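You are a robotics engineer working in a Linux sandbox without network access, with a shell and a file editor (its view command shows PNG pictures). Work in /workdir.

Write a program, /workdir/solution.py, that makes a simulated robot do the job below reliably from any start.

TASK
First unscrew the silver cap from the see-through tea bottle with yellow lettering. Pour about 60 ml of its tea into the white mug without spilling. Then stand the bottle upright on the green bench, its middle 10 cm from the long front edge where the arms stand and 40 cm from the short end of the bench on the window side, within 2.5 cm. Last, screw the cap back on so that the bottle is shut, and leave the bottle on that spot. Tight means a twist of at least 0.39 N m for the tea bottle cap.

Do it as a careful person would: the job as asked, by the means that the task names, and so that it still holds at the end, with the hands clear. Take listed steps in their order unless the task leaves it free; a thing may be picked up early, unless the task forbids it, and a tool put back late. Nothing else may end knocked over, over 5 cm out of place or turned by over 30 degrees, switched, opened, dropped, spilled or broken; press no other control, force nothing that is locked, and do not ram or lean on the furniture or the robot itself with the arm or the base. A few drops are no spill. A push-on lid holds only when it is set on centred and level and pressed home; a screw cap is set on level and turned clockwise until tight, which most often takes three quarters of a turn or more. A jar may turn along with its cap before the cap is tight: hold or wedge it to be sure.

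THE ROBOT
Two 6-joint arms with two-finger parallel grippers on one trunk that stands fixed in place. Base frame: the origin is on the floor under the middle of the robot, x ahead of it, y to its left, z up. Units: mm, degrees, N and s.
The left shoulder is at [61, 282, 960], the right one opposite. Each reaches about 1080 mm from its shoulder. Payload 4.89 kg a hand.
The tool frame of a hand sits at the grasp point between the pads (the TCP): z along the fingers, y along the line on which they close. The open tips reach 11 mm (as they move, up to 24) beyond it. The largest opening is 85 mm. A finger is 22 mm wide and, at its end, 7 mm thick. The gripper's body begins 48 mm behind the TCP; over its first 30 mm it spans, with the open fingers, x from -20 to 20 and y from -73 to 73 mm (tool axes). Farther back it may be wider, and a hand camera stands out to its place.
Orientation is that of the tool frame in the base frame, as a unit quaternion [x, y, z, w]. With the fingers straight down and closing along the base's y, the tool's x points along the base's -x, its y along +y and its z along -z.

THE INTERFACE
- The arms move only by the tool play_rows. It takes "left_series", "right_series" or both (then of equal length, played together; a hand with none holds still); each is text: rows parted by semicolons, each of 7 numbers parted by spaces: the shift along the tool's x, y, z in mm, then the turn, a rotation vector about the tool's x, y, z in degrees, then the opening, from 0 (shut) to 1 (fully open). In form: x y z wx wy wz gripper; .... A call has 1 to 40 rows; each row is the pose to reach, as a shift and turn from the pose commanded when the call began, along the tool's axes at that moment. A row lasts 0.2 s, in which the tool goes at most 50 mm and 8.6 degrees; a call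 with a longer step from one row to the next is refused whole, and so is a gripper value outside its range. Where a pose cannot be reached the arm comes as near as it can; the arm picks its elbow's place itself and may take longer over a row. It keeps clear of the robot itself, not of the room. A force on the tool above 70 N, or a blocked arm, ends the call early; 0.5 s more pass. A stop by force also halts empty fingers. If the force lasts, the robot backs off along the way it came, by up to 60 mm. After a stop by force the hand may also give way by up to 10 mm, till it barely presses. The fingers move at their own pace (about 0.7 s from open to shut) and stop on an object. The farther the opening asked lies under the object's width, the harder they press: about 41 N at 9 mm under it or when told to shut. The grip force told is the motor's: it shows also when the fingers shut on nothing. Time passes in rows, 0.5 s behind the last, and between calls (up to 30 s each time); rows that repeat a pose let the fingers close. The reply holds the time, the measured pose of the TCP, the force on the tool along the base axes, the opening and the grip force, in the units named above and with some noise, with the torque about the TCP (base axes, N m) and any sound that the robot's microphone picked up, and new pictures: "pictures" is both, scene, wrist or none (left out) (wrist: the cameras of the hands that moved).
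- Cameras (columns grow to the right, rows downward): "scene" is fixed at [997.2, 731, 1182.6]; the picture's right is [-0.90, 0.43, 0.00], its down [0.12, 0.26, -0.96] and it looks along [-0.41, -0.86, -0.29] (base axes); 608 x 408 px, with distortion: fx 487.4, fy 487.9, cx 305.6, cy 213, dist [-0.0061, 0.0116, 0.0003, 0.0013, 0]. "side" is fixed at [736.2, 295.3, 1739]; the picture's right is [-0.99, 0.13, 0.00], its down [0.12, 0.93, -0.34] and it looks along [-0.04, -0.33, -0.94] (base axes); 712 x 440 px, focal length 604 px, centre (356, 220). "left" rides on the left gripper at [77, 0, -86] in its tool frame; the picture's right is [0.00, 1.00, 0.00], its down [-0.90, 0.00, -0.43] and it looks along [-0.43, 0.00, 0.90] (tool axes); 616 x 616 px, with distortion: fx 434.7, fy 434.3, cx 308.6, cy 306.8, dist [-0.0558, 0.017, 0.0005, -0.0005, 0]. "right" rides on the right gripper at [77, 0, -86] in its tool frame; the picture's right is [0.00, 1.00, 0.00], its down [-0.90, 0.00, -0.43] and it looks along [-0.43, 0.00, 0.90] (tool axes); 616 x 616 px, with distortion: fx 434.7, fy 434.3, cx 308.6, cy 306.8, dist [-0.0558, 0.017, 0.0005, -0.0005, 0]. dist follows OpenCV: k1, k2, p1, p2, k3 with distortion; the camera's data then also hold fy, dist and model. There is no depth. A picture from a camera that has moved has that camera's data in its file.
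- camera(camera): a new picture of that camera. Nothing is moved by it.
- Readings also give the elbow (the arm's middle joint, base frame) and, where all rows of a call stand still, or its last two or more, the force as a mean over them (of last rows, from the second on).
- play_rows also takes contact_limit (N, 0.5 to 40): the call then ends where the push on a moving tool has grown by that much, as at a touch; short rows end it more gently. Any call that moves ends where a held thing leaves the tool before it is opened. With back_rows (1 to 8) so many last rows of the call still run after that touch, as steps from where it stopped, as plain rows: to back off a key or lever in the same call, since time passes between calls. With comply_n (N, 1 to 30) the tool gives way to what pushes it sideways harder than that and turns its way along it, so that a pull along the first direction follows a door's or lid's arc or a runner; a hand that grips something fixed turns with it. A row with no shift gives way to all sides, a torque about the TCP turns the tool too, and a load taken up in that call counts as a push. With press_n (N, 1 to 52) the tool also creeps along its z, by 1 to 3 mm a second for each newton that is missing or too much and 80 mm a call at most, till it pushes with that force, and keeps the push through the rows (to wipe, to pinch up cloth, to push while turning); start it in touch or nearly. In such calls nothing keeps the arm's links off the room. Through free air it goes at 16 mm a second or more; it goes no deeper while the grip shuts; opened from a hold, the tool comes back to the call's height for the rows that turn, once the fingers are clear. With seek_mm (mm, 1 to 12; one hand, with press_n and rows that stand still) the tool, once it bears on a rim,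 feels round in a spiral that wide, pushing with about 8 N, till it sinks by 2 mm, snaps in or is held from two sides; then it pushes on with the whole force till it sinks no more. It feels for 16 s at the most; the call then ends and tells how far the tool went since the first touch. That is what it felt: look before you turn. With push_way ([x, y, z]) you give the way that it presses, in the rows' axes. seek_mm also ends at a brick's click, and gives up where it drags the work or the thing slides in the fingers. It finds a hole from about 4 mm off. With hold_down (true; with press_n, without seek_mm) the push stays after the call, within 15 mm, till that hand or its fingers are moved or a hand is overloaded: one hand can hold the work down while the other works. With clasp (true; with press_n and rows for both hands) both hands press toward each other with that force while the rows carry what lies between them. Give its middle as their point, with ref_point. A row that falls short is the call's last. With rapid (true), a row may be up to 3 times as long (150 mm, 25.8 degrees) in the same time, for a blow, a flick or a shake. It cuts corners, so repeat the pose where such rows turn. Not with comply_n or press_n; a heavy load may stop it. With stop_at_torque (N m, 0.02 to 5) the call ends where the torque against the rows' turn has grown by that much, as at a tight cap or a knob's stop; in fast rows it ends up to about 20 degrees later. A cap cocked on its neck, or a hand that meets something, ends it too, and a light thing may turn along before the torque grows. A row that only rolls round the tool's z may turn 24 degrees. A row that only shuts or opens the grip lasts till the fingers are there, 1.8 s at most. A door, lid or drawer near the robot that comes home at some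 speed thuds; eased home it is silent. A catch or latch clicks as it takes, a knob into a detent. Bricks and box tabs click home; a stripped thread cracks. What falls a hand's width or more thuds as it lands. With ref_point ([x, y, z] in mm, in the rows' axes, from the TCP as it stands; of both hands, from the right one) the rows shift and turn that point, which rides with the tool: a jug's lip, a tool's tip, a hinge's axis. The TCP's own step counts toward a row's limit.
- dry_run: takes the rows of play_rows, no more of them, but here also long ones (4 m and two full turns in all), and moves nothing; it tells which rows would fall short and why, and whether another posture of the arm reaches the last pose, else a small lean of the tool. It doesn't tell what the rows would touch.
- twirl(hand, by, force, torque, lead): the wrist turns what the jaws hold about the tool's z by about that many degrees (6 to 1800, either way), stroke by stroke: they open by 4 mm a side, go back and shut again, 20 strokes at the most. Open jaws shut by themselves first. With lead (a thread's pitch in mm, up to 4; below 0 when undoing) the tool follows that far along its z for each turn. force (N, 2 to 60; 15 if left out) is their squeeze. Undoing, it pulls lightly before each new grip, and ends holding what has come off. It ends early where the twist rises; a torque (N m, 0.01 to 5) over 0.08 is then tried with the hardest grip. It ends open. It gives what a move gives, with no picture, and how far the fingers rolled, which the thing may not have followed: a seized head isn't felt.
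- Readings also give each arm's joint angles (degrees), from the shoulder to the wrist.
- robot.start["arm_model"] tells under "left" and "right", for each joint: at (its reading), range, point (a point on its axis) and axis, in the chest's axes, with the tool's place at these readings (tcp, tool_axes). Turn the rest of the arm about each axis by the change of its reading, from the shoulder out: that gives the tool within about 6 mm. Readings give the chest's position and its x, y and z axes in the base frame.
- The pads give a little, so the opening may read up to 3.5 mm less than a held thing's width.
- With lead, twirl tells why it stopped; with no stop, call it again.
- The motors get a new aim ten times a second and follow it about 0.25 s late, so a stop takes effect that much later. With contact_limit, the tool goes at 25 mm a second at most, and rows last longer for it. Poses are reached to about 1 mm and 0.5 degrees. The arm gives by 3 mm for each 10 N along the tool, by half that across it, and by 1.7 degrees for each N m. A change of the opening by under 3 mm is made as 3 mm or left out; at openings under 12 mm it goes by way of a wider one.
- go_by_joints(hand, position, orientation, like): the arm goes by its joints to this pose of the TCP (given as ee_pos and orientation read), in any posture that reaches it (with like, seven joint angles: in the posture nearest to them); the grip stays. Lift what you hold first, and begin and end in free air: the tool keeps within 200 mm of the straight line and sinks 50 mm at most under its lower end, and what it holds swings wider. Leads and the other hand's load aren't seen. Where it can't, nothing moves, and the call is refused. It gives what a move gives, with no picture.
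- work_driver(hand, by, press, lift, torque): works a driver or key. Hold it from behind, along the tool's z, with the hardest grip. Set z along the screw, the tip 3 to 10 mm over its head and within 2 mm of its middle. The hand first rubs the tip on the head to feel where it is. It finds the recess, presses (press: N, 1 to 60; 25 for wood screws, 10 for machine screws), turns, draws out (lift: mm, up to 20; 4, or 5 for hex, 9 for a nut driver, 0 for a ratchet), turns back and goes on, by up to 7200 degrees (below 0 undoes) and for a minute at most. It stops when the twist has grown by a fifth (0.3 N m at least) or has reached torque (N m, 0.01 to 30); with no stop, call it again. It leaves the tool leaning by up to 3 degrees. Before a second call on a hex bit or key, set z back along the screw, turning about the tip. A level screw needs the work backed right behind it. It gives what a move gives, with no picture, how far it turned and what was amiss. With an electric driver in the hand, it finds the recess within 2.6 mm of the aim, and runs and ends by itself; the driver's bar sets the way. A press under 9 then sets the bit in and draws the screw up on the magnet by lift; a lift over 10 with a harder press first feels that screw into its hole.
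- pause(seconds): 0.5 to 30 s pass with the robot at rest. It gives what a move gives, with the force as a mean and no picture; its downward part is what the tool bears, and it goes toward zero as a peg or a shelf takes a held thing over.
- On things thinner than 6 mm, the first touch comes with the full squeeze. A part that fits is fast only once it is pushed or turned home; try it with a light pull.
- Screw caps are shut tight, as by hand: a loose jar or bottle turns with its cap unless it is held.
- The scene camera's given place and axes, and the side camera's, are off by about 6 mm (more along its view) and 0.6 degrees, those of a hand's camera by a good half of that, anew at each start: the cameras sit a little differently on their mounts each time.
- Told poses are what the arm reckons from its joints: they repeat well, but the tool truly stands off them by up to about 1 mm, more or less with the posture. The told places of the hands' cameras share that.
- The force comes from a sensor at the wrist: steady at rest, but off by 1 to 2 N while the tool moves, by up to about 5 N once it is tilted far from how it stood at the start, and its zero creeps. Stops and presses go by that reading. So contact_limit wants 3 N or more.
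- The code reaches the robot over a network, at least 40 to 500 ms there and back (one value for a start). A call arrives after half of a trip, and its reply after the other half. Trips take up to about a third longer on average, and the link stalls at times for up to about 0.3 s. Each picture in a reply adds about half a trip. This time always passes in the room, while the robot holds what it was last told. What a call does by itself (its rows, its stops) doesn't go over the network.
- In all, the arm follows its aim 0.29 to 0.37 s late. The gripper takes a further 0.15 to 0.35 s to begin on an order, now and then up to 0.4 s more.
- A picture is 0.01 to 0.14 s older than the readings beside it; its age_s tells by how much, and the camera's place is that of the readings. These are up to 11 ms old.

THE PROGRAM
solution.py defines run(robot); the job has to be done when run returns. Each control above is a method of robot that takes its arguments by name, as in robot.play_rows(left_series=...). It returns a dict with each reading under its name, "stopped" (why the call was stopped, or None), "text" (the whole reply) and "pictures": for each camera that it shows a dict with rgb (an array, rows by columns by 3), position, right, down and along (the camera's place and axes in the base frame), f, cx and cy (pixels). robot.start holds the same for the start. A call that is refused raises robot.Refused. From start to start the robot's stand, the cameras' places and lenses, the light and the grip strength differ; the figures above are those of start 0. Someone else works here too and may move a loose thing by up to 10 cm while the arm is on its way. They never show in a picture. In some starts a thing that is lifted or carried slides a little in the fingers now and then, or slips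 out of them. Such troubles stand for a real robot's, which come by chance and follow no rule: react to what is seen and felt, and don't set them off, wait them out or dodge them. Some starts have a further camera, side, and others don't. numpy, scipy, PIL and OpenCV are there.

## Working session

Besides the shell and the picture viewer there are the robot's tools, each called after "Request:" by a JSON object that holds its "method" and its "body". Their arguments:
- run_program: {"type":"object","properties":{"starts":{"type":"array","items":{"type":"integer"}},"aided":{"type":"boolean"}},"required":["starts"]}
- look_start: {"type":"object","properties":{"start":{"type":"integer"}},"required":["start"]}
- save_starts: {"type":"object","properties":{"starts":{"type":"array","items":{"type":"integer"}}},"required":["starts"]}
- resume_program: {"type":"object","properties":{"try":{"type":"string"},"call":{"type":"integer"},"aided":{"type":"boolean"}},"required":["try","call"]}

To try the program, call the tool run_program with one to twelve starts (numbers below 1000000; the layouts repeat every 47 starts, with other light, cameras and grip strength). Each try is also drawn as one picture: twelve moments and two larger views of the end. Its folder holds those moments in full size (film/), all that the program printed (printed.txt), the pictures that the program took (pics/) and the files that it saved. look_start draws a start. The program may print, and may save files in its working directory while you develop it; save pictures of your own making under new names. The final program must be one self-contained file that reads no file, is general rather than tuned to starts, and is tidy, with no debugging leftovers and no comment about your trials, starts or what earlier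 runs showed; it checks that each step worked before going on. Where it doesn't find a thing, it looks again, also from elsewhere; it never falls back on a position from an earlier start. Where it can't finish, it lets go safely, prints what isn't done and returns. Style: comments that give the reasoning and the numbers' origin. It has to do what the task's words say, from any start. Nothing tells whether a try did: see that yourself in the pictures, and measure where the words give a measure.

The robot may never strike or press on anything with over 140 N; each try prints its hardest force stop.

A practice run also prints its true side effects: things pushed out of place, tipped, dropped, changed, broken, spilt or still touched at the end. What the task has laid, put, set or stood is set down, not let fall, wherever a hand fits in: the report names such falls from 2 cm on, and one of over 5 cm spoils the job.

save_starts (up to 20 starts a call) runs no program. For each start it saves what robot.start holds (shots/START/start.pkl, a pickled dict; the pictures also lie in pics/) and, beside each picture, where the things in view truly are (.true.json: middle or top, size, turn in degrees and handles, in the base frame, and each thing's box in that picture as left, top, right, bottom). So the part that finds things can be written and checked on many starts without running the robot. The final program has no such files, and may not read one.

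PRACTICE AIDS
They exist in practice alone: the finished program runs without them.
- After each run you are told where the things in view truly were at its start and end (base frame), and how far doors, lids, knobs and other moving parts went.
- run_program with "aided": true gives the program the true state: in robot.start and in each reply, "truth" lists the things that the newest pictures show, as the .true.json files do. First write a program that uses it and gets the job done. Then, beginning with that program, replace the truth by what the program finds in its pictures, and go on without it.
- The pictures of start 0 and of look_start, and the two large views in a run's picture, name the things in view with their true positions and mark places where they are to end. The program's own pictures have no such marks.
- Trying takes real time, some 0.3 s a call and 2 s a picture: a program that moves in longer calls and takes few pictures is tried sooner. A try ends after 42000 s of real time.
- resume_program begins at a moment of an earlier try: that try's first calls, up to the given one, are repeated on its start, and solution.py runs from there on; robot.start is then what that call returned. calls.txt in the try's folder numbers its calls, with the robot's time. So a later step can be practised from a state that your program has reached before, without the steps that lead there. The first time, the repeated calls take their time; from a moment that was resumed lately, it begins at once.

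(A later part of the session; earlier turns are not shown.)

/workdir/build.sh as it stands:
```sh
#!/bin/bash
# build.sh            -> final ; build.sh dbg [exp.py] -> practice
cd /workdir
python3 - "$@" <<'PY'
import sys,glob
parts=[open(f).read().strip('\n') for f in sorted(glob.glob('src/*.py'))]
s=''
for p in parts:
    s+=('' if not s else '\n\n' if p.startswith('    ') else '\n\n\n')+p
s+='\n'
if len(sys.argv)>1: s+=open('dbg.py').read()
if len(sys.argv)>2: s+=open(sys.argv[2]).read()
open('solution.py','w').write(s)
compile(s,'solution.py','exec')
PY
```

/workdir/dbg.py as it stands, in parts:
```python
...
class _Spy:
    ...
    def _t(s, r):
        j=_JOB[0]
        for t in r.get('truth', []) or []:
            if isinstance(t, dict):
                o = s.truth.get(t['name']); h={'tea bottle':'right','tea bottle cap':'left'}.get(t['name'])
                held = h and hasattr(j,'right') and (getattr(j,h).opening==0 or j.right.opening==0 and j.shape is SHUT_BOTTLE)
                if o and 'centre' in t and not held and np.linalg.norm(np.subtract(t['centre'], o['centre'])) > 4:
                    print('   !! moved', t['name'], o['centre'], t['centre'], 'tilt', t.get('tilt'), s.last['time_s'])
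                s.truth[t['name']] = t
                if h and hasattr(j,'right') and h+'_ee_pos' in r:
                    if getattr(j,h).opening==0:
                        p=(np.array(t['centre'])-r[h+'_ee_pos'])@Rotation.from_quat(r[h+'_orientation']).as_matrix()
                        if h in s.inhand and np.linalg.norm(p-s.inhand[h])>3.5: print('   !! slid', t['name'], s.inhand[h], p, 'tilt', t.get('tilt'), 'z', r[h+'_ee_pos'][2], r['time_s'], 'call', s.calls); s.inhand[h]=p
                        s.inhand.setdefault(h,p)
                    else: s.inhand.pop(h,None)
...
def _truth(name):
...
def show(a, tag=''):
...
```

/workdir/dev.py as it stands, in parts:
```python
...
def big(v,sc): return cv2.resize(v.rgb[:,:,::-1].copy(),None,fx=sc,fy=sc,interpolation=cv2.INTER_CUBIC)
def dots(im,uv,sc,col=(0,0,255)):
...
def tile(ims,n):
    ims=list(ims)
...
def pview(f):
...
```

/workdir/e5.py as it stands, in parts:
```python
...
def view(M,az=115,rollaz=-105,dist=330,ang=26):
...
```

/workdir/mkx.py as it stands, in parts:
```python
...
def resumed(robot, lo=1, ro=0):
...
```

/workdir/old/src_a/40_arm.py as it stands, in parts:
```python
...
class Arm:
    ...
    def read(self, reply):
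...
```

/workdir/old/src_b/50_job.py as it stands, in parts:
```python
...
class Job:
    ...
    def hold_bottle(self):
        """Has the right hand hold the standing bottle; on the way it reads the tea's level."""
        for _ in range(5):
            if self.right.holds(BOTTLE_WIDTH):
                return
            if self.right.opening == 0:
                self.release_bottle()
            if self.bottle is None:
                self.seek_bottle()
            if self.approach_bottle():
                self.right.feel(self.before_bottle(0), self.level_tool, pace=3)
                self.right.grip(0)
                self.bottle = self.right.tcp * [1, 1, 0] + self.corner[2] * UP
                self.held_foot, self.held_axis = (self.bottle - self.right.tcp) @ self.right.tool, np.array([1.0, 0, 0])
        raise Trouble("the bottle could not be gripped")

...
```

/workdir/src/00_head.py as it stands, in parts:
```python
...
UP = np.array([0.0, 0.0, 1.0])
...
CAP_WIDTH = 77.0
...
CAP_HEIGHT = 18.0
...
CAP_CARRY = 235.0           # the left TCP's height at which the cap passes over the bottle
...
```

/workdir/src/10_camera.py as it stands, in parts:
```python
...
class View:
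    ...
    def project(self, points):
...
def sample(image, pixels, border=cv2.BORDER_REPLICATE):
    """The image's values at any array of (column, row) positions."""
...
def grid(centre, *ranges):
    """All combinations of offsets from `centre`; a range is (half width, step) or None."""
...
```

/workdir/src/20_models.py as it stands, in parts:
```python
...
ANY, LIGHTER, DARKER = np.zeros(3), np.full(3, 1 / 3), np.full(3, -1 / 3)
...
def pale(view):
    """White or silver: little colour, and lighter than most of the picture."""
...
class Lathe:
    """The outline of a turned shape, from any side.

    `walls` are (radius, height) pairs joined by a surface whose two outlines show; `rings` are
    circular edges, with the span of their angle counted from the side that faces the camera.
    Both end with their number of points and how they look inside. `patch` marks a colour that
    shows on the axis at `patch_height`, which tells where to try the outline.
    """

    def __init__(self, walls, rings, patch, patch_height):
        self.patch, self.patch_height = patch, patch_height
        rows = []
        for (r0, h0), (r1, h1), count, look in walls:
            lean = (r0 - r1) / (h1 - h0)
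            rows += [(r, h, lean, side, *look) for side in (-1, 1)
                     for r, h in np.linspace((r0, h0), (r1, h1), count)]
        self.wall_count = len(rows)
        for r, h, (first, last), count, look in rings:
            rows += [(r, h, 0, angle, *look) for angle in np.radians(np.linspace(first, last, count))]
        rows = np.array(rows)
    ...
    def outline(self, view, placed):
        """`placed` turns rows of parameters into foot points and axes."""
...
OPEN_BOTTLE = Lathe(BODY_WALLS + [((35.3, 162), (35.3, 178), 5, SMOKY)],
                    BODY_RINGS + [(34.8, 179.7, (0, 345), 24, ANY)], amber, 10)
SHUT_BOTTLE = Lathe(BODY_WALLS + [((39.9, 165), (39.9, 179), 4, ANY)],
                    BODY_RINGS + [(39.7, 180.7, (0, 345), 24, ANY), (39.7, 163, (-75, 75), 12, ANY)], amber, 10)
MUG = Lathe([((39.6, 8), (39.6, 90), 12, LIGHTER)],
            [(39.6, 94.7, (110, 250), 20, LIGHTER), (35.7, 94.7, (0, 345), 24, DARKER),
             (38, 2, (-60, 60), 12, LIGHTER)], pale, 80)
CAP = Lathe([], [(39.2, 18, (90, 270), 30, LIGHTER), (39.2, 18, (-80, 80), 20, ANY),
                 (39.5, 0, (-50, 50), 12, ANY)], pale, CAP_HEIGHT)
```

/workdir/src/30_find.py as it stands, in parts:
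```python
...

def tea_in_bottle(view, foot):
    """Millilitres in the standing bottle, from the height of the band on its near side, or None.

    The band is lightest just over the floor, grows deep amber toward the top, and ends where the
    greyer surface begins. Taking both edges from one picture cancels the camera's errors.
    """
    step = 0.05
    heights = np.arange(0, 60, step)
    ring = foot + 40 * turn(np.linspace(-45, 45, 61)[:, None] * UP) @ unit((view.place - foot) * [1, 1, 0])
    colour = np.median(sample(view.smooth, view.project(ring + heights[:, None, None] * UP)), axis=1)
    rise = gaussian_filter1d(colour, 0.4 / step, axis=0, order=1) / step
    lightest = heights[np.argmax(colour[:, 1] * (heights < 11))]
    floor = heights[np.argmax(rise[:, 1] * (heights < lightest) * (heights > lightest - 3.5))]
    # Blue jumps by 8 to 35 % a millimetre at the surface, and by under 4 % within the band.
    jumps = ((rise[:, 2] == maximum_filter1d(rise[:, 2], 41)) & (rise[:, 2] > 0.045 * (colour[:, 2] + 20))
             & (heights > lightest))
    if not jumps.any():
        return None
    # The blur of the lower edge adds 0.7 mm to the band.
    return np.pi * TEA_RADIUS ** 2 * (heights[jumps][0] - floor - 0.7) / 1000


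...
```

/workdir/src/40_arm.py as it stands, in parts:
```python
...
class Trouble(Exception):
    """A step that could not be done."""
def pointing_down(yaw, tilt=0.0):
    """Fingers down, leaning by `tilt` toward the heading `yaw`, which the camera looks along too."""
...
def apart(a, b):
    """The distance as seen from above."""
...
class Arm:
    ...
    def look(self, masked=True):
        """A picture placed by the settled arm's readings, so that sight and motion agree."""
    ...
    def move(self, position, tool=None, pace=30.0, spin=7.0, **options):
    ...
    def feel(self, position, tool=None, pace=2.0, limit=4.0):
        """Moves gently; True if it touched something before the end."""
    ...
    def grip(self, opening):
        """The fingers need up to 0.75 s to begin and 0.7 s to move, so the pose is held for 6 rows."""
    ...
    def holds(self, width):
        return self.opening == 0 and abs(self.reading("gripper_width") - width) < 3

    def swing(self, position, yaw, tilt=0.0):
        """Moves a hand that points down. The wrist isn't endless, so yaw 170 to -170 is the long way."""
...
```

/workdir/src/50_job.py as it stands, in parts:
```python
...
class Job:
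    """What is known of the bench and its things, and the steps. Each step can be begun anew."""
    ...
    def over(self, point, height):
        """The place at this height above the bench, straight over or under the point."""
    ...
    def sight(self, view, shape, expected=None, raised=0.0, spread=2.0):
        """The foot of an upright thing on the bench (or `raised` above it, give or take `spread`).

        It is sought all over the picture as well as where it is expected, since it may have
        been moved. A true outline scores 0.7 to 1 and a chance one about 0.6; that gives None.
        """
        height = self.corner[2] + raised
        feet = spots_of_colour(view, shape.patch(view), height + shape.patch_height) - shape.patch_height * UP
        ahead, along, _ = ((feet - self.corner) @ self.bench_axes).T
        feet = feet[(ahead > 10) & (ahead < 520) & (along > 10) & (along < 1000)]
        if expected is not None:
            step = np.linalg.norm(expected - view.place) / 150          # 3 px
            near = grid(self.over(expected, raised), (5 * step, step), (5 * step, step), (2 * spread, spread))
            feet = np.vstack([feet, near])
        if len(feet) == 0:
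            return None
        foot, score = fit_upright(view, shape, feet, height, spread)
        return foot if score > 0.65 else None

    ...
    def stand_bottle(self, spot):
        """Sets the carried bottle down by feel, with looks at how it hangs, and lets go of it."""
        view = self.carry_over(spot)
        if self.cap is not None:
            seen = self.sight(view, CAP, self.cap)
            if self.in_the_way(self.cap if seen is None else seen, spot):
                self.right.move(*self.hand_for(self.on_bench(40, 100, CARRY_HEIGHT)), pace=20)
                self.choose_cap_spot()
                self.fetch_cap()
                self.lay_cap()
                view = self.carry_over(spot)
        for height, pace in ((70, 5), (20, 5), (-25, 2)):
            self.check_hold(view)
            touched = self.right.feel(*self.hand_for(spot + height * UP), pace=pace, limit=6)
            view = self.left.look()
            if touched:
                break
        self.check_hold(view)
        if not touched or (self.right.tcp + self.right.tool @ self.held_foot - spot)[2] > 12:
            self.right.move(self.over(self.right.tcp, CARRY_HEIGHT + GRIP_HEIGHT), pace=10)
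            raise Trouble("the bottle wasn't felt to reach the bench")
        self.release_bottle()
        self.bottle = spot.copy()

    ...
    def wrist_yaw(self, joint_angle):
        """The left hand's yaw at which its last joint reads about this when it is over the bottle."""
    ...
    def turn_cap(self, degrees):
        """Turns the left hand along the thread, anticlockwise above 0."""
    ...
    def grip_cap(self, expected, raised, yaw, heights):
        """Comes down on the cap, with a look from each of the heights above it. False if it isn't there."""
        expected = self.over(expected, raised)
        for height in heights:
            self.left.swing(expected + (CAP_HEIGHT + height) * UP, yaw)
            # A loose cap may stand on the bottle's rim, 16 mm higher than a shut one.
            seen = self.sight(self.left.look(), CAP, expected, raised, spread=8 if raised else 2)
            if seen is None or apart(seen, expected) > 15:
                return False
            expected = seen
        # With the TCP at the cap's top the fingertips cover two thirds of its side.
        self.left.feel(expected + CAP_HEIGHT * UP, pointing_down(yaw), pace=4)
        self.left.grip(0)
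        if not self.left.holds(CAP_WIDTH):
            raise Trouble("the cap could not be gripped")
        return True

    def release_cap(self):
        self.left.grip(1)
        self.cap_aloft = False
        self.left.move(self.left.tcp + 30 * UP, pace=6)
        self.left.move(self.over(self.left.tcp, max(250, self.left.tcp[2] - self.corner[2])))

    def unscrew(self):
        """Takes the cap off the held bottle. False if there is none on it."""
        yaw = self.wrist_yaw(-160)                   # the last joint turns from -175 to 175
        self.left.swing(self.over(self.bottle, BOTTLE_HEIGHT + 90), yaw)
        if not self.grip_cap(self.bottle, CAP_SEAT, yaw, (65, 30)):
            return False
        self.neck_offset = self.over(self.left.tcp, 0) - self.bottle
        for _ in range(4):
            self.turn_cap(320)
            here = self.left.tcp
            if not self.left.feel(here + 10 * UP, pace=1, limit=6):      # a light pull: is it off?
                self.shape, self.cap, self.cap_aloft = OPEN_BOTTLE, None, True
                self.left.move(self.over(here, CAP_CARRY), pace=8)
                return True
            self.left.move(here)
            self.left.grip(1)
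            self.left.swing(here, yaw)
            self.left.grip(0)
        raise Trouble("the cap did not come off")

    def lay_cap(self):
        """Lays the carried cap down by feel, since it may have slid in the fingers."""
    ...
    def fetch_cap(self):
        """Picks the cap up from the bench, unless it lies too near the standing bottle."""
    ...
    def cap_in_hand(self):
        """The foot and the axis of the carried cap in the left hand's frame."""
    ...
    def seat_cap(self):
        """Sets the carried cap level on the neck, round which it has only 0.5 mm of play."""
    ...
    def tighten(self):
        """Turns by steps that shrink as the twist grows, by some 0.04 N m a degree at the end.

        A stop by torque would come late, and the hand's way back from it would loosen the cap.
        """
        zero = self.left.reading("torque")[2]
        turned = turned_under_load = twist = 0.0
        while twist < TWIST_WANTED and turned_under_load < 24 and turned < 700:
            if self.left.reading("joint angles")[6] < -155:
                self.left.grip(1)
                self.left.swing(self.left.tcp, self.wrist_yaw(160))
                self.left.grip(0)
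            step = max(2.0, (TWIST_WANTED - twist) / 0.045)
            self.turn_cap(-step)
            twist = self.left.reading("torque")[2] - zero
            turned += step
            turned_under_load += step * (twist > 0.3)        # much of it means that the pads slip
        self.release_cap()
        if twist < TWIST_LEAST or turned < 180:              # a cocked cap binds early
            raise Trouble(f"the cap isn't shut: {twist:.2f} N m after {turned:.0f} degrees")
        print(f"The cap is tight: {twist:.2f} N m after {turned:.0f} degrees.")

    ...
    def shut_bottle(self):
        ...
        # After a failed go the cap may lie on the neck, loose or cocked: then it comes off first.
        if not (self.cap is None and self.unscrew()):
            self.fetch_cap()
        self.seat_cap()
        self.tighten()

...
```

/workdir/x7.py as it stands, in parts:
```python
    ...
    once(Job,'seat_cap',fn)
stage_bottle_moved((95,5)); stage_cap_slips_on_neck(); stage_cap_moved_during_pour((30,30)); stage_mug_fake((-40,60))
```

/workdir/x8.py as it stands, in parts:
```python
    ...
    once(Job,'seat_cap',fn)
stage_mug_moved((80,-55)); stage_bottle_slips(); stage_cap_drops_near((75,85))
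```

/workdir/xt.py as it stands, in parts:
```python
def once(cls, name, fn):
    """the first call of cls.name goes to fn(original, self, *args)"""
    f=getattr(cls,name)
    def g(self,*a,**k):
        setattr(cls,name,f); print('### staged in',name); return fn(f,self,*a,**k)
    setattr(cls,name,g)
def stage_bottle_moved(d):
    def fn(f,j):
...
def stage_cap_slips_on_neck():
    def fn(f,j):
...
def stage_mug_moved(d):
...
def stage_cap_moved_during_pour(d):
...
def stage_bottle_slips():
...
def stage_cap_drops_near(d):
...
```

```bash
cd /workdir && rm -rf old/src_c && cp -r src old/src_c && python3 - <<'E'
import re
def sub(f,a,b):
    s=open(f).read(); assert s.count(a)==1,(f,a,s.count(a)); open(f,'w').write(s.replace(a,b))
f='src/20_models.py'
sub(f,'''    shows on the axis at `patch_height`, which tells where to try the outline.
    """

    def __init__(self, walls, rings, patch, patch_height):
        self.patch, self.patch_height = patch, patch_height
''','''    shows on the axis at `patch_height`, which tells where to try the outline. `least_score` parts
    a true fit from a chance one; the fewer edges a shape has, the better it fits by chance.
    """

    def __init__(self, walls, rings, patch, patch_height, least_score):
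        self.patch, self.patch_height, self.least_score = patch, patch_height, least_score
''')
sub(f,"24, ANY)], amber, 10)","24, ANY)], amber, 10, 0.65)")
sub(f,"12, ANY)], amber, 10)","12, ANY)], amber, 10, 0.65)")
sub(f,"pale, 80)","pale, 80, 0.75)")
sub(f,"pale, CAP_HEIGHT)","pale, CAP_HEIGHT, 0.82)")
f='src/30_find.py'
sub(f,'''def tea_in_bottle(''','''def silver_at(view, point):
    """Whether a cap's top shows here, however it leans; an open neck shows the mat and the tea."""
    return sample(pale(view) * view.free, view.project(grid(point, (20, 4), (20, 4), None))).mean() > 0.6


def tea_in_bottle(''')
f='src/50_job.py'
sub(f,'''        """The foot of an upright thing on the bench (or `raised` above it, give or take `spread`).

        It is sought all over the picture as well as where it is expected, since it may have
        been moved. A true outline scores 0.7 to 1 and a chance one about 0.6; that gives None.
        """''','''        """The foot of an upright thing on the bench (or `raised` above it, give or take `spread`).

        It may have been moved by 100 mm from where it is expected. None if it isn't seen.
        """''')
sub(f,"feet = np.vstack([feet, near])","feet = np.vstack([feet[apart(feet, expected) < 130], near])")
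sub(f,"return foot if score > 0.65 else None","return foot if score > shape.least_score else None")
sub(f,'''            # A loose cap may stand on the bottle's rim, 16 mm higher than a shut one.
            seen = self.sight(self.left.look(), CAP, expected, raised, spread=8 if raised else 2)
            if seen is None or apart(seen, expected) > 15:
                return False
            expected = seen
''','''            view = self.left.look()
            # A loose cap may stand on the bottle's rim, 16 mm higher than a shut one.
            seen = self.sight(view, CAP, expected, raised, spread=8 if raised else 2)
            if seen is not None and apart(seen, expected) < 15:
                expected = seen
            elif not (raised and silver_at(view, expected + CAP_HEIGHT * UP)):     # it may lie cocked
                return False
''')
sub(f,'''        self.left.feel(expected + CAP_HEIGHT * UP, pointing_down(yaw), pace=4)
        self.left.grip(0)
        if not self.left.holds(CAP_WIDTH):
            raise Trouble("the cap could not be gripped")
        return True
''','''        self.left.feel(expected + CAP_HEIGHT * UP, pointing_down(yaw), pace=4)
        self.shut_on_cap()
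        return True

    def shut_on_cap(self):
        self.left.grip(0)
        if not self.left.holds(CAP_WIDTH):
            raise Trouble("the cap could not be gripped")
''')
sub(f,'''            self.left.move(here)
            self.left.grip(1)
            self.left.swing(here, yaw)
            self.left.grip(0)
''','''            self.left.grip(1)
            self.left.swing(here, yaw)
            self.shut_on_cap()
''')
sub(f,'''                self.left.swing(self.left.tcp, self.wrist_yaw(160))
                self.left.grip(0)
''','''                self.left.swing(self.left.tcp, self.wrist_yaw(160))
                self.shut_on_cap()
''')
open('src/80_run.py','w').write('''def attempt(action, name):
    """True if the action went through; else it prints what went wrong."""
    try:
        action()
        return True
    except (Trouble, Refused) as trouble:
        print(f"Trouble in trying to {name}: {trouble}.")
        return False


def run(robot):
    job = Job(robot)
    steps = [("find the bench", job.get_ready),
             ("unscrew the cap", job.open_bottle),
             ("pour the tea", job.pour),
             ("stand the bottle on its spot", job.place_bottle),
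             ("screw the cap back on", job.shut_bottle),
             ("leave the bottle on its spot", job.finish)]
    for index, (name, step) in enumerate(steps):
        for _ in range(4):
            if job.attempt(step, name):
                break
            for _ in range(3):
                if job.attempt(job.let_go, "let go"):
                    break
        else:
            print("Not done: " + "; ".join(name for name, _ in steps[index:]) + ".")
            return
    print("Done.")
''')
s=open('src/80_run.py').read(); s=s[s.index('def run'):]; open('src/80_run.py','w').write(s)
s=open(f).read().rstrip('\n')+'''

    def attempt(self, action, name):
        """True if the action went through; else it prints what went wrong."""
        try:
            action()
        except (Trouble, self.robot.Refused) as trouble:
            print(f"Trouble in trying to {name}: {trouble}.")
            return False
        return True
'''
open(f,'w').write(s)
s=open('xt.py').read()
s=s.replace('''    f=getattr(cls,name)
    def g(self,*a,**k):
        setattr(cls,name,f); print('### staged in',name); return fn(f,self,*a,**k)
''','''    f=getattr(cls,name); done=[]
    def g(self,*a,**k):
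        if done: return f(self,*a,**k)
        done.append(1); print('### staged in',name); return fn(f,self,*a,**k)
''')
open('xt.py','w').write(s)
open('x7.py','w').write(s+"stage_cap_slips_on_neck(); stage_cap_moved_during_pour((30,30))\n")
open('x8.py','w').write(s+"stage_mug_moved((80,-55)); stage_bottle_slips(); stage_cap_drops_near((75,85))\n")
s=open('dbg.py').read()
s=s.replace("held = h and hasattr(j,'right') and (getattr(j,h).opening==0 or j.right.opening==0 and j.shape is SHUT_BOTTLE)","held = h and hasattr(j,'right') and (getattr(j,h).opening==0 or j.right.opening==0 and t['centre'][2]>900)")
s+='''_sa = silver_at
def silver_at(view, point):
    print('   SILVER', sample(pale(view) * view.free, view.project(grid(point, (20, 4), (20, 4), None))).mean()); return _sa(view, point)
'''
open('dbg.py','w').write(s)
E
cat > m2.py <<'E'
from dev import *
for f in sorted(glob.glob('runs/02[2-5]*/p_*grip_cap.pkl')):
    v=pview(f); t=v.truth.get('tea bottle cap')
    if t is None or t['centre'][2]<900: continue
    p=np.array(t['centre'],float)+[0,0,9]
    print(f[5:-18],'%.2f'%sample(pale(v) * v.free, v.project(grid(p, (20, 4), (20, 4), None))).mean(), t.get('tilt'),end=' | ')
E
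python3 m2.py; ./build.sh dbg x7.py
```

```text
022_start10/p_11 1.00 0 | 022_start10/p_12 1.00 0 | 022_start10/p_31 1.00 0 | 022_start11/p_11 1.00 0 | 022_start11/p_12 1.00 0 | 022_start11/p_40 1.00 6 | 022_start12/p_11 1.00 0 | 022_start12/p_12 1.00 0 | 022_start12/p_31 1.00 0 | 022_start7/p_11 1.00 0 | 022_start7/p_12 1.00 0 | 022_start7/p_31 1.00 0 | 022_start8/p_11 1.00 0 | 022_start8/p_12 1.00 0 | 022_start8/p_31 1.00 0 | 022_start9/p_11 1.00 0 | 022_start9/p_12 1.00 0 | 022_start9/p_31 1.00 0 | 025_start13/p_28 1.00 0 | 025_start13/p_29 1.00 0 | 025_start13/p_41 1.00 13 | 025_start13/p_42 1.00 13 | 
```

Request:
{"method": "run_program", "body": {"starts": [13], "aided": true}}

```text
start 13: the program ran to its end; ended at 551 s after 303 calls; force stops 0; side effects: none; picture: runs/026_start13/film.png
truly, at the start (base frame, mm): tea bottle middle [690.0, -20.0, 850.0], turned -90.0 degrees; mug middle [840.0, -168.0, 807.0], turned -90.0 degrees; right bench end top [730.0, 40.0, 760.0], turned -90.0 degrees; tea bottle cap middle [690.0, -20.0, 933.0], turned -90.0 degrees; power bank middle [655.0, 270.0, 771.0], turned -98.0 degrees; used blue glove middle [767.0, 370.0, 813.0]; earphone middle [693.0, 362.0, 767.0], turned -85.0 degrees; teal scrap pail middle [764.0, 374.0, 813.0], turned -90.0 degrees; earphone cord middle [761.0, 262.0, 761.0]
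truly, at the end (base frame, mm): tea bottle middle [700.0, 48.0, 850.0], turned 93.0 degrees; mug middle [840.0, -168.0, 807.0], turned -90.0 degrees; right bench end top [730.0, 40.0, 760.0], turned -90.0 degrees; tea bottle cap middle [700.0, 48.0, 934.0], turned 135.0 degrees; power bank middle [655.0, 270.0, 771.0], turned -98.0 degrees; microfibre cloth middle [729.0, -228.0, 763.0], its own corners [[670.0, -165.0, 765.0], [669.0, -281.0, 765.0], [784.0, -290.0, 763.0], [786.0, -173.0, 763.0]], 100% lying open; earphone cord middle [761.0, 262.0, 761.0]; parts scale tare button middle [884.0, -45.0, 779.0], slid to -0.0 (shut 0.0, open 2.0); used blue glove middle [767.0, 370.0, 813.0]; teal scrap pail middle [764.0, 374.0, 813.0], turned -90.0 degrees; earphone middle [693.0, 362.0, 767.0], turned -85.0 degrees; earphone jack middle [866.0, 200.0, 763.0], turned -90.0 degrees
truly, parts that move: parts scale tare button slides from 0 (shut) to 2 (open) mm: -0 at the start, -0 to -0 on the way, -0 at the end; top left parts cabinet drawer slides from 0 (shut) to 125 (open) mm: 0 at the start, 0 to 0 on the way, 0 at the end; third left parts cabinet drawer slides from 0 (shut) to 125 (open) mm: 0 at the start, 0 to 0 on the way, 0 at the end; bottom left parts cabinet drawer slides from 0 (shut) to 125 (open) mm: 0 at the start, 0 to 0 on the way, 0 at the end; second left parts cabinet drawer slides from 0 (shut) to 125 (open) mm: 0 at the start, 0 to 0 on the way, 0 at the end; top right parts cabinet drawer slides from 0 (shut) to 125 (open) mm: 0 at the start, 0 to 0 on the way, 0 at the end; second right parts cabinet drawer slides from 0 (shut) to 125 (open) mm: 0 at the start, 0 to 0 on the way, 0 at the end; top third parts cabinet drawer slides from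 0 (shut) to 125 (open) mm: 0 at the start, 0 to 0 on the way, 0 at the end
eld OPEN_BOTTLE mid [ 9.7  0.  -5.9] axis [88.9 -0.1  1.1] q 0.86 (array([ 8.5,  0.9, -4.1]), 0)
   stop 418.5 call 217 stopped in row 13 (right hand): the force on the tool changed by as much as was asked; the commanded pose now lies on the row's li [706.0, 51.6, 841.7]
   p_43_left_stand_bottle 419.6 held OPEN_BOTTLE mid [10.   0.2 -5.8] axis [88.8  0.1  1.2] q 0.88 (array([ 8.4,  1.2, -5.2]), 0)
   p_44_right_approach_bottle 429.1 OPEN_BOTTLE [700.5  49.8 760.8] q 0.92 ([701.0, 49.0, 850.0], 0)
   p_45_right_approach_bottle 431.9 OPEN_BOTTLE [701.2  50.5 760.5] q 0.91 ([701.0, 49.0, 850.0], 0)
   p_46_right_approach_bottle 435.4 OPEN_BOTTLE [701.5  50.3 761. ] q 0.90 ([701.0, 49.0, 850.0], 0)
   p_47_right_approach_bottle 438.7 OPEN_BOTTLE [700.8  50.1 760.5] q 0.83 ([701.0, 49.0, 850.0], 0)
   TEA 36.575678310153805
   TEA 37.68403219834029
   TEA 36.02150136606057
Poured 56 ml of 92.
> fetch_cap 446.8 call 237
   p_48_left_seek 450.9 CAP [734.7 186.2 760.4] q 0.99 ([735.0, 187.0, 769.0], 0)
   p_49_left_grip_cap 457.0 CAP [734.9 186.1 759.3] q 0.97 ([735.0, 187.0, 769.0], 0)
   p_50_left_grip_cap 459.9 CAP [734.8 185.6 759.2] q 0.99 ([735.0, 187.0, 769.0], 0)
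   p_51_left_grip_cap 462.7 CAP [734.7 185.5 759.4] q 1.00 ([735.0, 187.0, 769.0], 0)
> seat_cap 473.1 call 254
   p_52_left_cap_in_hand 482.4 held CAP mid [-0.6  0.1  9.3] axis [  0.4  -0.  -89.6] q 0.97 (array([1. , 0. , 8.9]), 0)
   stop 487.2 call 260 stopped in row 10 (left hand): the force on the tool changed by as much as was asked; the commanded pose now lies on the row's lin [700.8, 48.7, 957.8]
   stop 491.7 call 261 stopped in row 2 (left hand): it sank and bears again, or is held from two sides; the commanded pose is now the measured one [700.3, 49.0, 945.3]
   p_53_left_cap_in_hand 492.8 held CAP mid [-0.6  0.1  9.2] axis [  0.7   0.2 -89.3] q 1.00 (array([ 0.4, -0.2,  8.2]), 0)
   p_54_left_grip_cap 499.5 CAP [700.5  49.4 926.8] q 1.00 ([701.0, 49.0, 937.0], 0)
> tighten 504.9 call 270
   twist 145:0.06 134:0.06 121:0.05 109:0.07 97:0.08 86:0.05 74:0.06 62:0.05 50:0.07 38:0.06 26:0.06 14:0.06 1:0.05 -11:0.00 -24:0.04 -36:0.05 -49:0.00 -62:0.01 -75:0.05 -87:0.06 -99:0.43 -102:0.50 -104:0.42 -108:0.68
      left 533.4 [700.6  48.4 942.8] F [ 1.6 -2.1 -0.3] T [-0.25, -0.07, 0.68] w 77.1 39.1 q6 -108.2
The cap is tight: 0.70 N m after 268 degrees.
   p_55_right_finish 551.0 SHUT_BOTTLE [700.2  49.3 760.2] q 0.87 ([700.0, 48.0, 850.0], 0)
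The shut bottle stands 1 mm from its spot.
Done.
```

```bash
cd /workdir && grep -vE "approach_bottle|TEA" runs/026_start13/printed.txt | cut -c1-170 | sed -n 5,75p
```

```text
   p_12_left_grip_cap 53.9 CAP [689.1 -20.1 923.9] q 0.98 ([690.0, -20.0, 933.0], 0)
     unscrewed left 68.8 [688.9 -19.9 945.6] F [ 0.4 -0.2 -0.5] T [0.0, 0.06, -0.01] w 77.4 39.4 q6 158.8
### staged in lay_cap
Trouble in trying to unscrew the cap: staged: cap slipped.
> let_go 80.6 call 50
> unscrew 118.7 call 74
   p_18_left_grip_cap 127.7 CAP [695.5 -23.2 940.3] q 0.69 ([692.0, -23.0, 942.0], 14)
   SILVER 1.0
   p_19_left_grip_cap 130.5 CAP [692.4 -25.3 940.5] q 0.62 ([692.0, -23.0, 942.0], 14)
   SILVER 1.0
   !! slid tea bottle [9.3 0.9 0.6] [15.1 -0.5  6.4] tilt 15 z 841.0 139.0 call 85
   !! slid tea bottle cap [2.8 0.1 2.3] [50.9  4.  18.8] tilt 16 z 960.3 139.0 call 85
   stop 139.0 call 85 stopped in row 11 (left hand): the held thing left the tool; the commanded pose is now the measured one [688.0, -32.3, 960.3]
Trouble in trying to unscrew the cap: the left arm fell short (stopped in row 11 (left hand): the held thing left the tool; the commanded pose is now the measured one).
> let_go 139.0 call 85
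   !! slid tea bottle [15.1 -0.5  6.4] [15.3  0.3 10.2] tilt 19 z 841.7 143.1 call 86
   !! moved tea bottle [698.0, -6.0, 857.0] [686.0, -13.0, 855.0] tilt 10 145.9
   !! moved tea bottle cap [720.0, 10.0, 939.0] [698.0, -2.0, 940.0] tilt 10 145.9
   !! moved tea bottle [686.0, -13.0, 855.0] [663.0, -19.0, 853.0] tilt 5 148.3
   !! moved tea bottle cap [698.0, -2.0, 940.0] [660.0, -13.0, 939.0] tilt 5 148.3
   !! moved tea bottle [663.0, -19.0, 853.0] [647.0, -29.0, 850.0] tilt 0 150.3
   !! moved tea bottle cap [660.0, -13.0, 939.0] [647.0, -29.0, 936.0] tilt 0 150.3
   p_21_right_seek_bottle 159.1 OPEN_BOTTLE [647.3 -28.  760.2] q 0.76 ([647.0, -29.0, 850.0], 0)
> unscrew 185.3 call 116
   p_27_left_grip_cap 194.4 CAP [646.7 -29.9 926.9] q 1.00 ([647.0, -30.0, 937.0], 0)
   p_28_left_grip_cap 197.2 CAP [646.4 -29.9 926.9] q 0.99 ([647.0, -30.0, 937.0], 0)
   !! slid tea bottle [8.6 1.4 0.1] [11.1  1.2 -3.1] tilt 2 z 840.9 212.1 call 128
     unscrewed left 212.1 [646.  -29.7 948. ] F [-1.9  3.2 -1.5] T [0.0, 0.17, -1.81] w 77.1 39.5 q6 155.9
> lay_cap 216.7 call 130
   stop 235.9 call 135 stopped in row 16 (left hand): the force on the tool changed by as much as was asked; the commanded pose now lies on the row's lin [804.8, 135.2, 7
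   p_29_left_seek 247.1 MUG [ 839.8 -151.1  760.6] q 0.91 ([840.0, -168.0, 807.0], 0)
> lift_bottle 247.1 call 141
> pour_down_to 254.0 call 144 91.20862198944893
   p_30_left_check_aim 262.4 MUG [ 840.2 -150.7  761.2] q 0.95 ([840.0, -168.0, 807.0], 0)
   p_30_left_check_aim 262.4 held OPEN_BOTTLE mid [13.   0.4 -4.3] axis [87.   0.4  3. ] q 0.68 (array([10.6,  1.2, -2.5]), 2)
   p_31_left_check_aim 273.0 MUG [ 840.2 -150.6  761.1] q 0.96 ([840.0, -168.0, 807.0], 0)
   p_31_left_check_aim 273.0 held OPEN_BOTTLE mid [10.5 -0.2 -2.8] axis [88.   0.2  2. ] q 0.84 (array([10. , -0.3, -3.2]), 81)
   p_32_left_check_aim 279.7 MUG [ 840.1 -150.6  761.5] q 0.96 ([840.0, -168.0, 807.0], 0)
   p_32_left_check_aim 279.7 held OPEN_BOTTLE mid [ 9.8 -0.1 -3.1] axis [87.4 -0.1  2.6] q 0.79 (array([10.6, -1. , -2.5]), 85)
   p_33_left_check_aim 285.8 MUG [ 840.  -150.6  761.5] q 0.96 ([840.0, -168.0, 807.0], 0)
   p_33_left_check_aim 285.8 held OPEN_BOTTLE mid [10.  -0.1 -3.5] axis [87.4 -0.3  2.6] q 0.79 (array([11.2, -0.9, -3.2]), 89)
   stop 327.1 call 172 stopped in row 11 (left hand): the force on the tool changed by as much as was asked; the commanded pose now lies on the row's lin [729.5, 80.3, 77
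> stand_bottle 335.5 call 174 [699.7  50.  761. ]
   p_34_left_carry_over 343.4 CAP [730.   83.1 760.3] q 0.96 ([730.0, 83.0, 769.0], 0)
> fetch_cap 352.5 call 182
   p_36_left_seek 355.3 CAP [729.3  82.5 761.1] q 0.95 ([730.0, 83.0, 769.0], 0)
   !! slid tea bottle [11.1  1.2 -3.1] [ 8.2  0.7 -5.4] tilt 1 z 1002.1 359.4 call 186
   p_37_left_grip_cap 361.9 CAP [729.9  82.1 759.1] q 0.98 ([730.0, 83.0, 769.0], 0)
   p_38_left_grip_cap 365.3 CAP [729.2  82.1 759.2] q 1.00 ([730.0, 83.0, 769.0], 0)
   p_39_left_grip_cap 368.0 CAP [729.3  81.7 759.7] q 1.00 ([730.0, 83.0, 769.0], 0)
> lay_cap 378.4 call 199
   stop 390.6 call 203 stopped in row 18 (left hand): the force on the tool changed by as much as was asked; the commanded pose now lies on the row's lin [734.8, 185.3, 7
   p_40_left_carry_over 403.9 held OPEN_BOTTLE mid [10.2  0.3 -5.8] axis [87.9  0.3  2. ] q 0.81 (array([ 8.1,  1.1, -4. ]), 1)
   p_41_left_stand_bottle 410.3 held OPEN_BOTTLE mid [ 9.7  0.1 -6.2] axis [88.7 -0.1  1.3] q 0.87 (array([ 7.8,  0.6, -4.5]), 0)
   p_42_left_stand_bottle 414.7 held OPEN_BOTTLE mid [ 9.7  0.  -5.9] axis [88.9 -0.1  1.1] q 0.86 (array([ 8.5,  0.9, -4.1]), 0)
   stop 418.5 call 217 stopped in row 13 (right hand): the force on the tool changed by as much as was asked; the commanded pose now lies on the row's li [706.0, 51.6, 84
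   p_43_left_stand_bottle 419.6 held OPEN_BOTTLE mid [10.   0.2 -5.8] axis [88.8  0.1  1.2] q 0.88 (array([ 8.4,  1.2, -5.2]), 0)
Poured 56 ml of 92.
> fetch_cap 446.8 call 237
   p_48_left_seek 450.9 CAP [734.7 186.2 760.4] q 0.99 ([735.0, 187.0, 769.0], 0)
   p_49_left_grip_cap 457.0 CAP [734.9 186.1 759.3] q 0.97 ([735.0, 187.0, 769.0], 0)
   p_50_left_grip_cap 459.9 CAP [734.8 185.6 759.2] q 0.99 ([735.0, 187.0, 769.0], 0)
   p_51_left_grip_cap 462.7 CAP [734.7 185.5 759.4] q 1.00 ([735.0, 187.0, 769.0], 0)
> seat_cap 473.1 call 254
   p_52_left_cap_in_hand 482.4 held CAP mid [-0.6  0.1  9.3] axis [  0.4  -0.  -89.6] q 0.97 (array([1. , 0. , 8.9]), 0)
   stop 487.2 call 260 stopped in row 10 (left hand): the force on the tool changed by as much as was asked; the commanded pose now lies on the row's lin [700.8, 48.7, 95
   stop 491.7 call 261 stopped in row 2 (left hand): it sank and bears again, or is held from two sides; the commanded pose is now the measured one [700.3, 49.0, 945.3]
   p_53_left_cap_in_hand 492.8 held CAP mid [-0.6  0.1  9.2] axis [  0.7   0.2 -89.3] q 1.00 (array([ 0.4, -0.2,  8.2]), 0)
   p_54_left_grip_cap 499.5 CAP [700.5  49.4 926.8] q 1.00 ([701.0, 49.0, 937.0], 0)
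> tighten 504.9 call 270
   twist 145:0.06 134:0.06 121:0.05 109:0.07 97:0.08 86:0.05 74:0.06 62:0.05 50:0.07 38:0.06 26:0.06 14:0.06 1:0.05 -11:0.00 -24:0.04 -36:0.05 -49:0.00 -62:0.01 -75:0.05 
```

View /workdir/runs/026_start13/film.png

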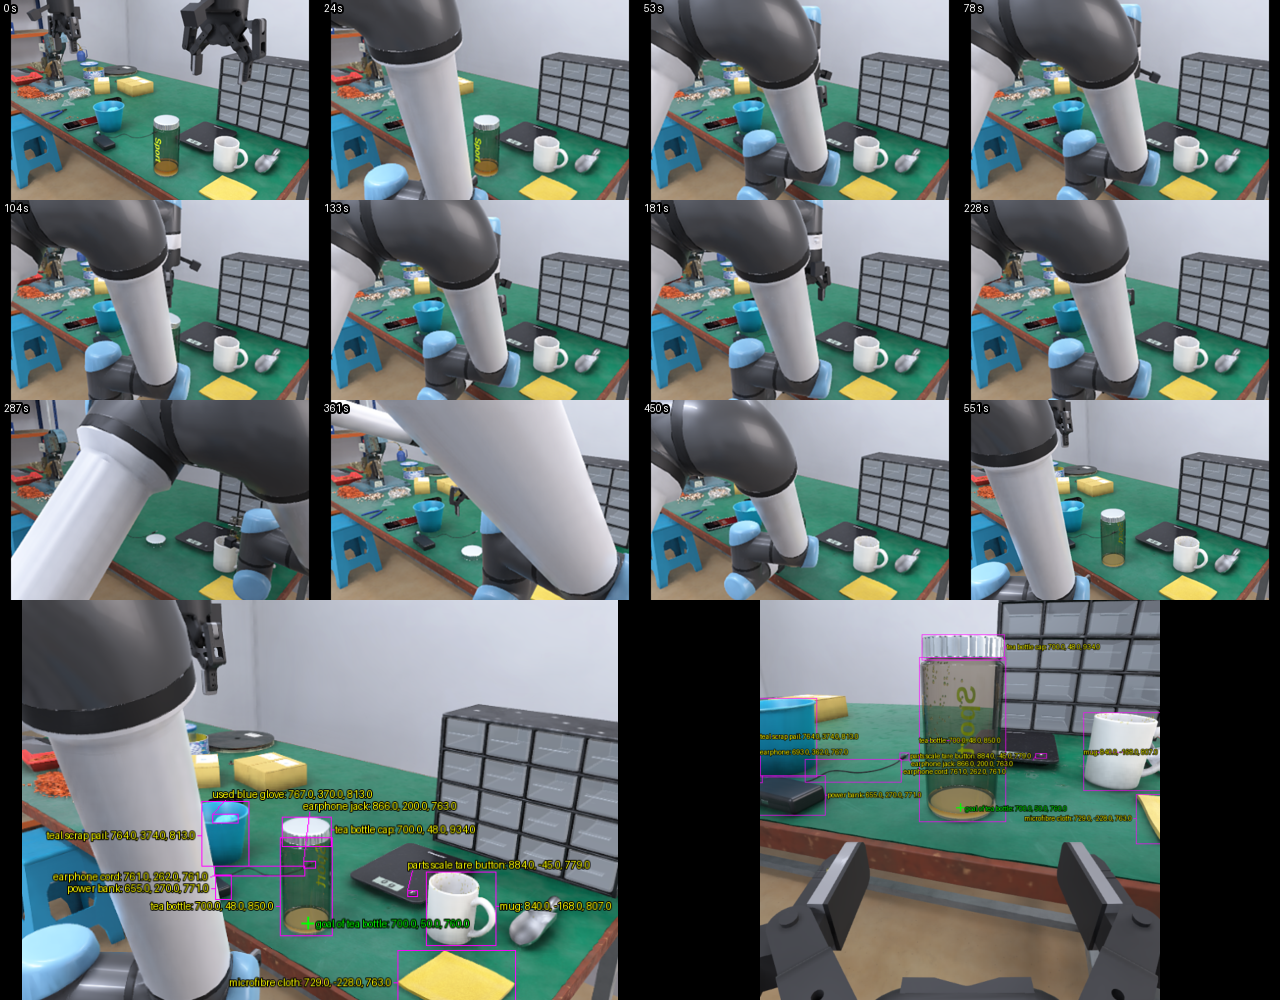

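```bash
cd /workdir && python3 - <<'E'
def sub(f,a,b):
    s=open(f).read(); assert s.count(a)==1,(f,a,s.count(a)); open(f,'w').write(s.replace(a,b))
f='src/50_job.py'
s=open(f).read()
a=s.index("        for _ in range(4):\n            self.turn_cap(320)"); b=s.index('        raise Trouble("the cap did not come off")')
s=s[:a]+'''        for stroke in range(5):
            # A light pull tells whether it is off. It comes first, as a cocked cap jams when turned.
            here = self.left.tcp
            if not self.left.feel(here + 15 * UP, pace=1.5, limit=6):
                self.shape, self.cap, self.cap_aloft = OPEN_BOTTLE, None, True
                self.left.move(self.over(here, CAP_CARRY), pace=8)
                return True
            self.left.grip(1)
            self.left.swing(here, yaw)
            self.shut_on_cap()
            self.turn_cap(320)
'''+s[b:]
s=s.replace("for stroke in range(5)","for _ in range(5)")
open(f,'w').write(s)
E
cat > x9.py <<'E'
def run(robot):
    j,L,R,r=resumed(robot,1,0)
    print(j.unscrew()); show(L); print(j.cap_in_hand()); print(_truth('tea bottle'),_truth('tea bottle cap'))
    j.lay_cap(); L.look(); print(_truth('tea bottle'),_truth('tea bottle cap'))
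    print('again', j.unscrew())
E
python3 mkx.py runs/026_start13/p_18_left_grip_cap.pkl x9.py
```

```text
(no output)
```

Request:
{"method": "resume_program", "body": {"try": "026_start13", "call": 74, "aided": true}}

```text
start 13: the program ran to its end; ended at 167 s after 27 calls; force stops 0; side effects: bottle is still touched; picture: runs/027_start13/film.png
truly, at the start (base frame, mm): tea bottle middle [690.0, -20.0, 850.0], turned -90.0 degrees; mug middle [840.0, -168.0, 807.0], turned -90.0 degrees; right bench end top [730.0, 40.0, 760.0], turned -90.0 degrees; tea bottle cap middle [690.0, -20.0, 933.0], turned -90.0 degrees; power bank middle [655.0, 270.0, 771.0], turned -98.0 degrees; used blue glove middle [767.0, 370.0, 813.0]; earphone middle [693.0, 362.0, 767.0], turned -85.0 degrees; teal scrap pail middle [764.0, 374.0, 813.0], turned -90.0 degrees; earphone cord middle [761.0, 262.0, 761.0]
truly, at the end (base frame, mm): tea bottle middle [690.0, -21.0, 850.0], turned -88.0 degrees; mug middle [840.0, -168.0, 807.0], turned -90.0 degrees; right bench end top [730.0, 40.0, 760.0], turned -90.0 degrees; parts scale tare button middle [884.0, -45.0, 779.0], slid to -0.0 (shut 0.0, open 2.0); tea bottle cap middle [804.0, 138.0, 769.0], turned -71.0 degrees; microfibre cloth middle [729.0, -228.0, 763.0], its own corners [[670.0, -165.0, 765.0], [669.0, -281.0, 765.0], [784.0, -290.0, 763.0], [786.0, -173.0, 763.0]], 100% lying open; parts scale middle [970.0, 10.0, 769.0], turned -90.0 degrees; earphone jack middle [866.0, 200.0, 763.0], turned -90.0 degrees; power bank middle [655.0, 270.0, 771.0], turned -98.0 degrees; earphone cord middle [761.0, 262.0, 761.0]; parts scoop middle [960.0, -250.0, 776.0], turned 0.0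 degrees; earphone middle [693.0, 362.0, 767.0], turned -85.0 degrees; used blue glove middle [767.0, 370.0, 813.0]; teal scrap pail middle [764.0, 374.0, 813.0], turned -90.0 degrees
truly, parts that move: parts scale tare button slides from 0 (shut) to 2 (open) mm: -0 at the start, -0 to -0 on the way, -0 at the end; top left parts cabinet drawer slides from 0 (shut) to 125 (open) mm: 0 at the start, 0 to 0 on the way, 0 at the end; third left parts cabinet drawer slides from 0 (shut) to 125 (open) mm: 0 at the start, 0 to 0 on the way, 0 at the end; bottom left parts cabinet drawer slides from 0 (shut) to 125 (open) mm: 0 at the start, 0 to 0 on the way, 0 at the end; second left parts cabinet drawer slides from 0 (shut) to 125 (open) mm: 0 at the start, 0 to 0 on the way, 0 at the end
> unscrew 118.8 call 0
   p_01_left_grip_cap 127.6 CAP [695.5 -23.4 941.1] q 0.68 ([692.0, -23.0, 942.0], 14)
   SILVER 1.0
   p_02_left_grip_cap 130.5 CAP [692.2 -25.2 940.4] q 0.63 ([692.0, -23.0, 942.0], 14)
   SILVER 1.0
True
      left 140.6 [688.8 -20.1 996.5] F [ 0.   0.  -0.4] T [-0.02, 0.02, -0.01] w 79.4 39.5 q6 -161.0
   p_03_left_cap_in_hand 141.8 held CAP mid [ 3.1 -0.3 -0.5] axis [  9.4   0.2 -80.6] q 0.70 (array([3.2, 0.6, 2.4]), 14)
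(array([ 1.6, -0.4,  8.4]), array([ 0.2,  0. , -1. ]))
([690.0, -21.0, 850.0], 0) ([692.0, -21.0, 994.0], 14)
> lay_cap 141.8 call 14
   stop 154.5 call 18 stopped in row 16 (left hand): the force on the tool changed by as much as was asked; the commanded pose now lies on the row's lin [804.7, 135.6, 780.6]
   !! moved tea bottle cap [806.0, 138.0, 778.0] [804.0, 138.0, 769.0] tilt 0 154.5
([690.0, -21.0, 850.0], 0) ([804.0, 138.0, 769.0], 0)
> unscrew 162.0 call 23
   p_05_left_grip_cap 166.8 CAP [682.9 -20.1 912.5] q 0.59 ([804.0, 138.0, 769.0], 0)
   SILVER 0.50465685
again False
```

```bash
cd /workdir && cat > m1.py <<'E'
from dev import *
fs=[glob.glob(f'runs/027_start13/p_{n}_*')[0] for n in ('01','03','05')]
ims=[]
for f in fs:
    v=pview(f); im=big(v,1); cv2.putText(im,f.split('/')[-1],(5,15),0,0.5,(0,0,255),1)
    dots(im,v.project(grid([689,-20,943],(20,4),(20,4),None)),1); ims.append(im)
cv2.imwrite('v/m.png',tile(ims,3))
E
python3 m1.py
```

```text
(no output)
```

View /workdir/v/m.png

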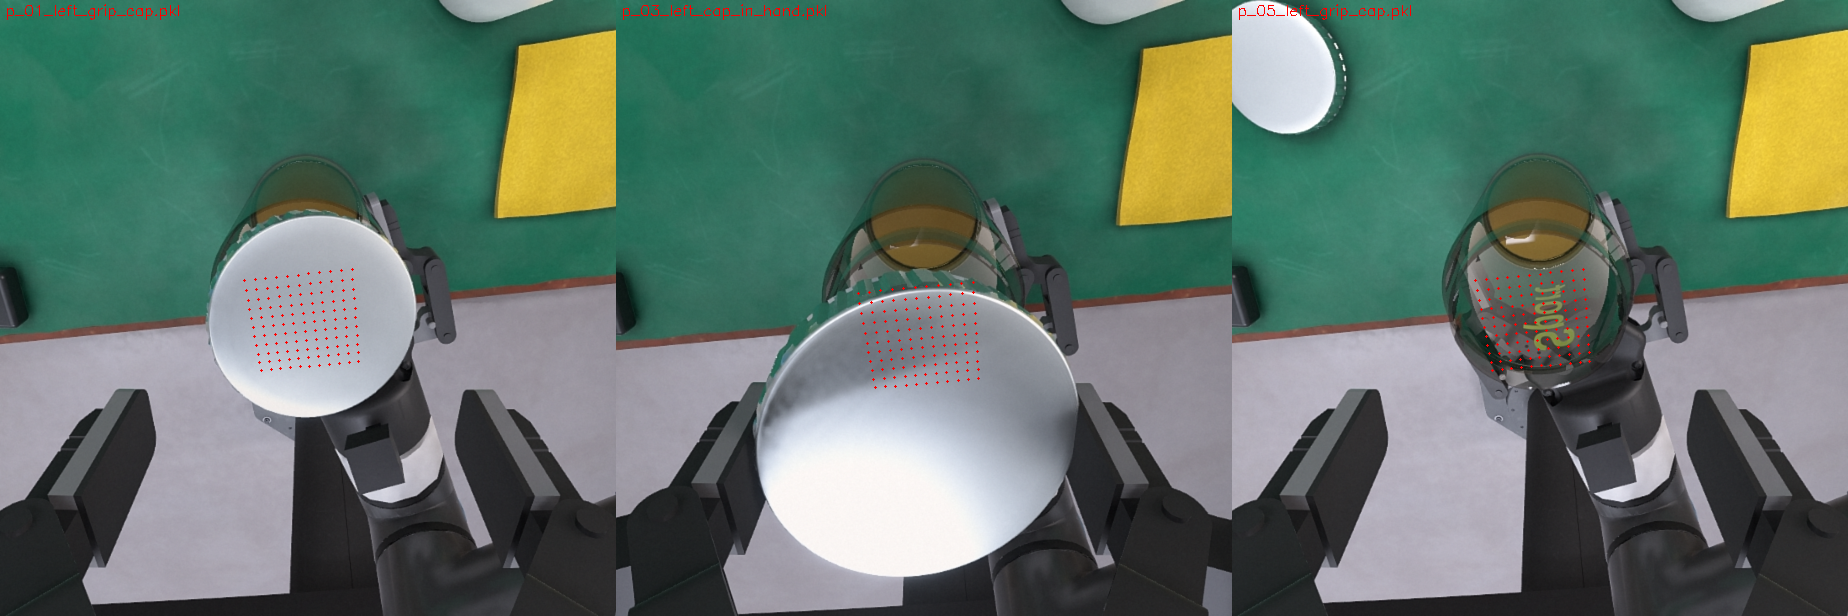

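```bash
cd /workdir && python3 - <<'E'
def sub(f,a,b):
    s=open(f).read(); assert s.count(a)==1,(f,a,s.count(a)); open(f,'w').write(s.replace(a,b))
sub('src/30_find.py','''    """Whether a cap's top shows here, however it leans; an open neck shows the mat and the tea."""''','''    """Whether a cap's top shows here, however it leans. An open neck is pale only in part."""''')
sub('src/30_find.py',".mean() > 0.6",".mean() > 0.9")
sub('src/40_arm.py','- width) < 3','- width) < 4')
sub('src/50_job.py','''        if not (self.cap is None and self.unscrew()):
            self.fetch_cap()
        self.seat_cap()
''','''        if self.cap is None and self.unscrew():
            self.lay_cap()
        self.fetch_cap()
        self.seat_cap()
''')
E
./build.sh dbg x8.py
```

```text
(no output)
```

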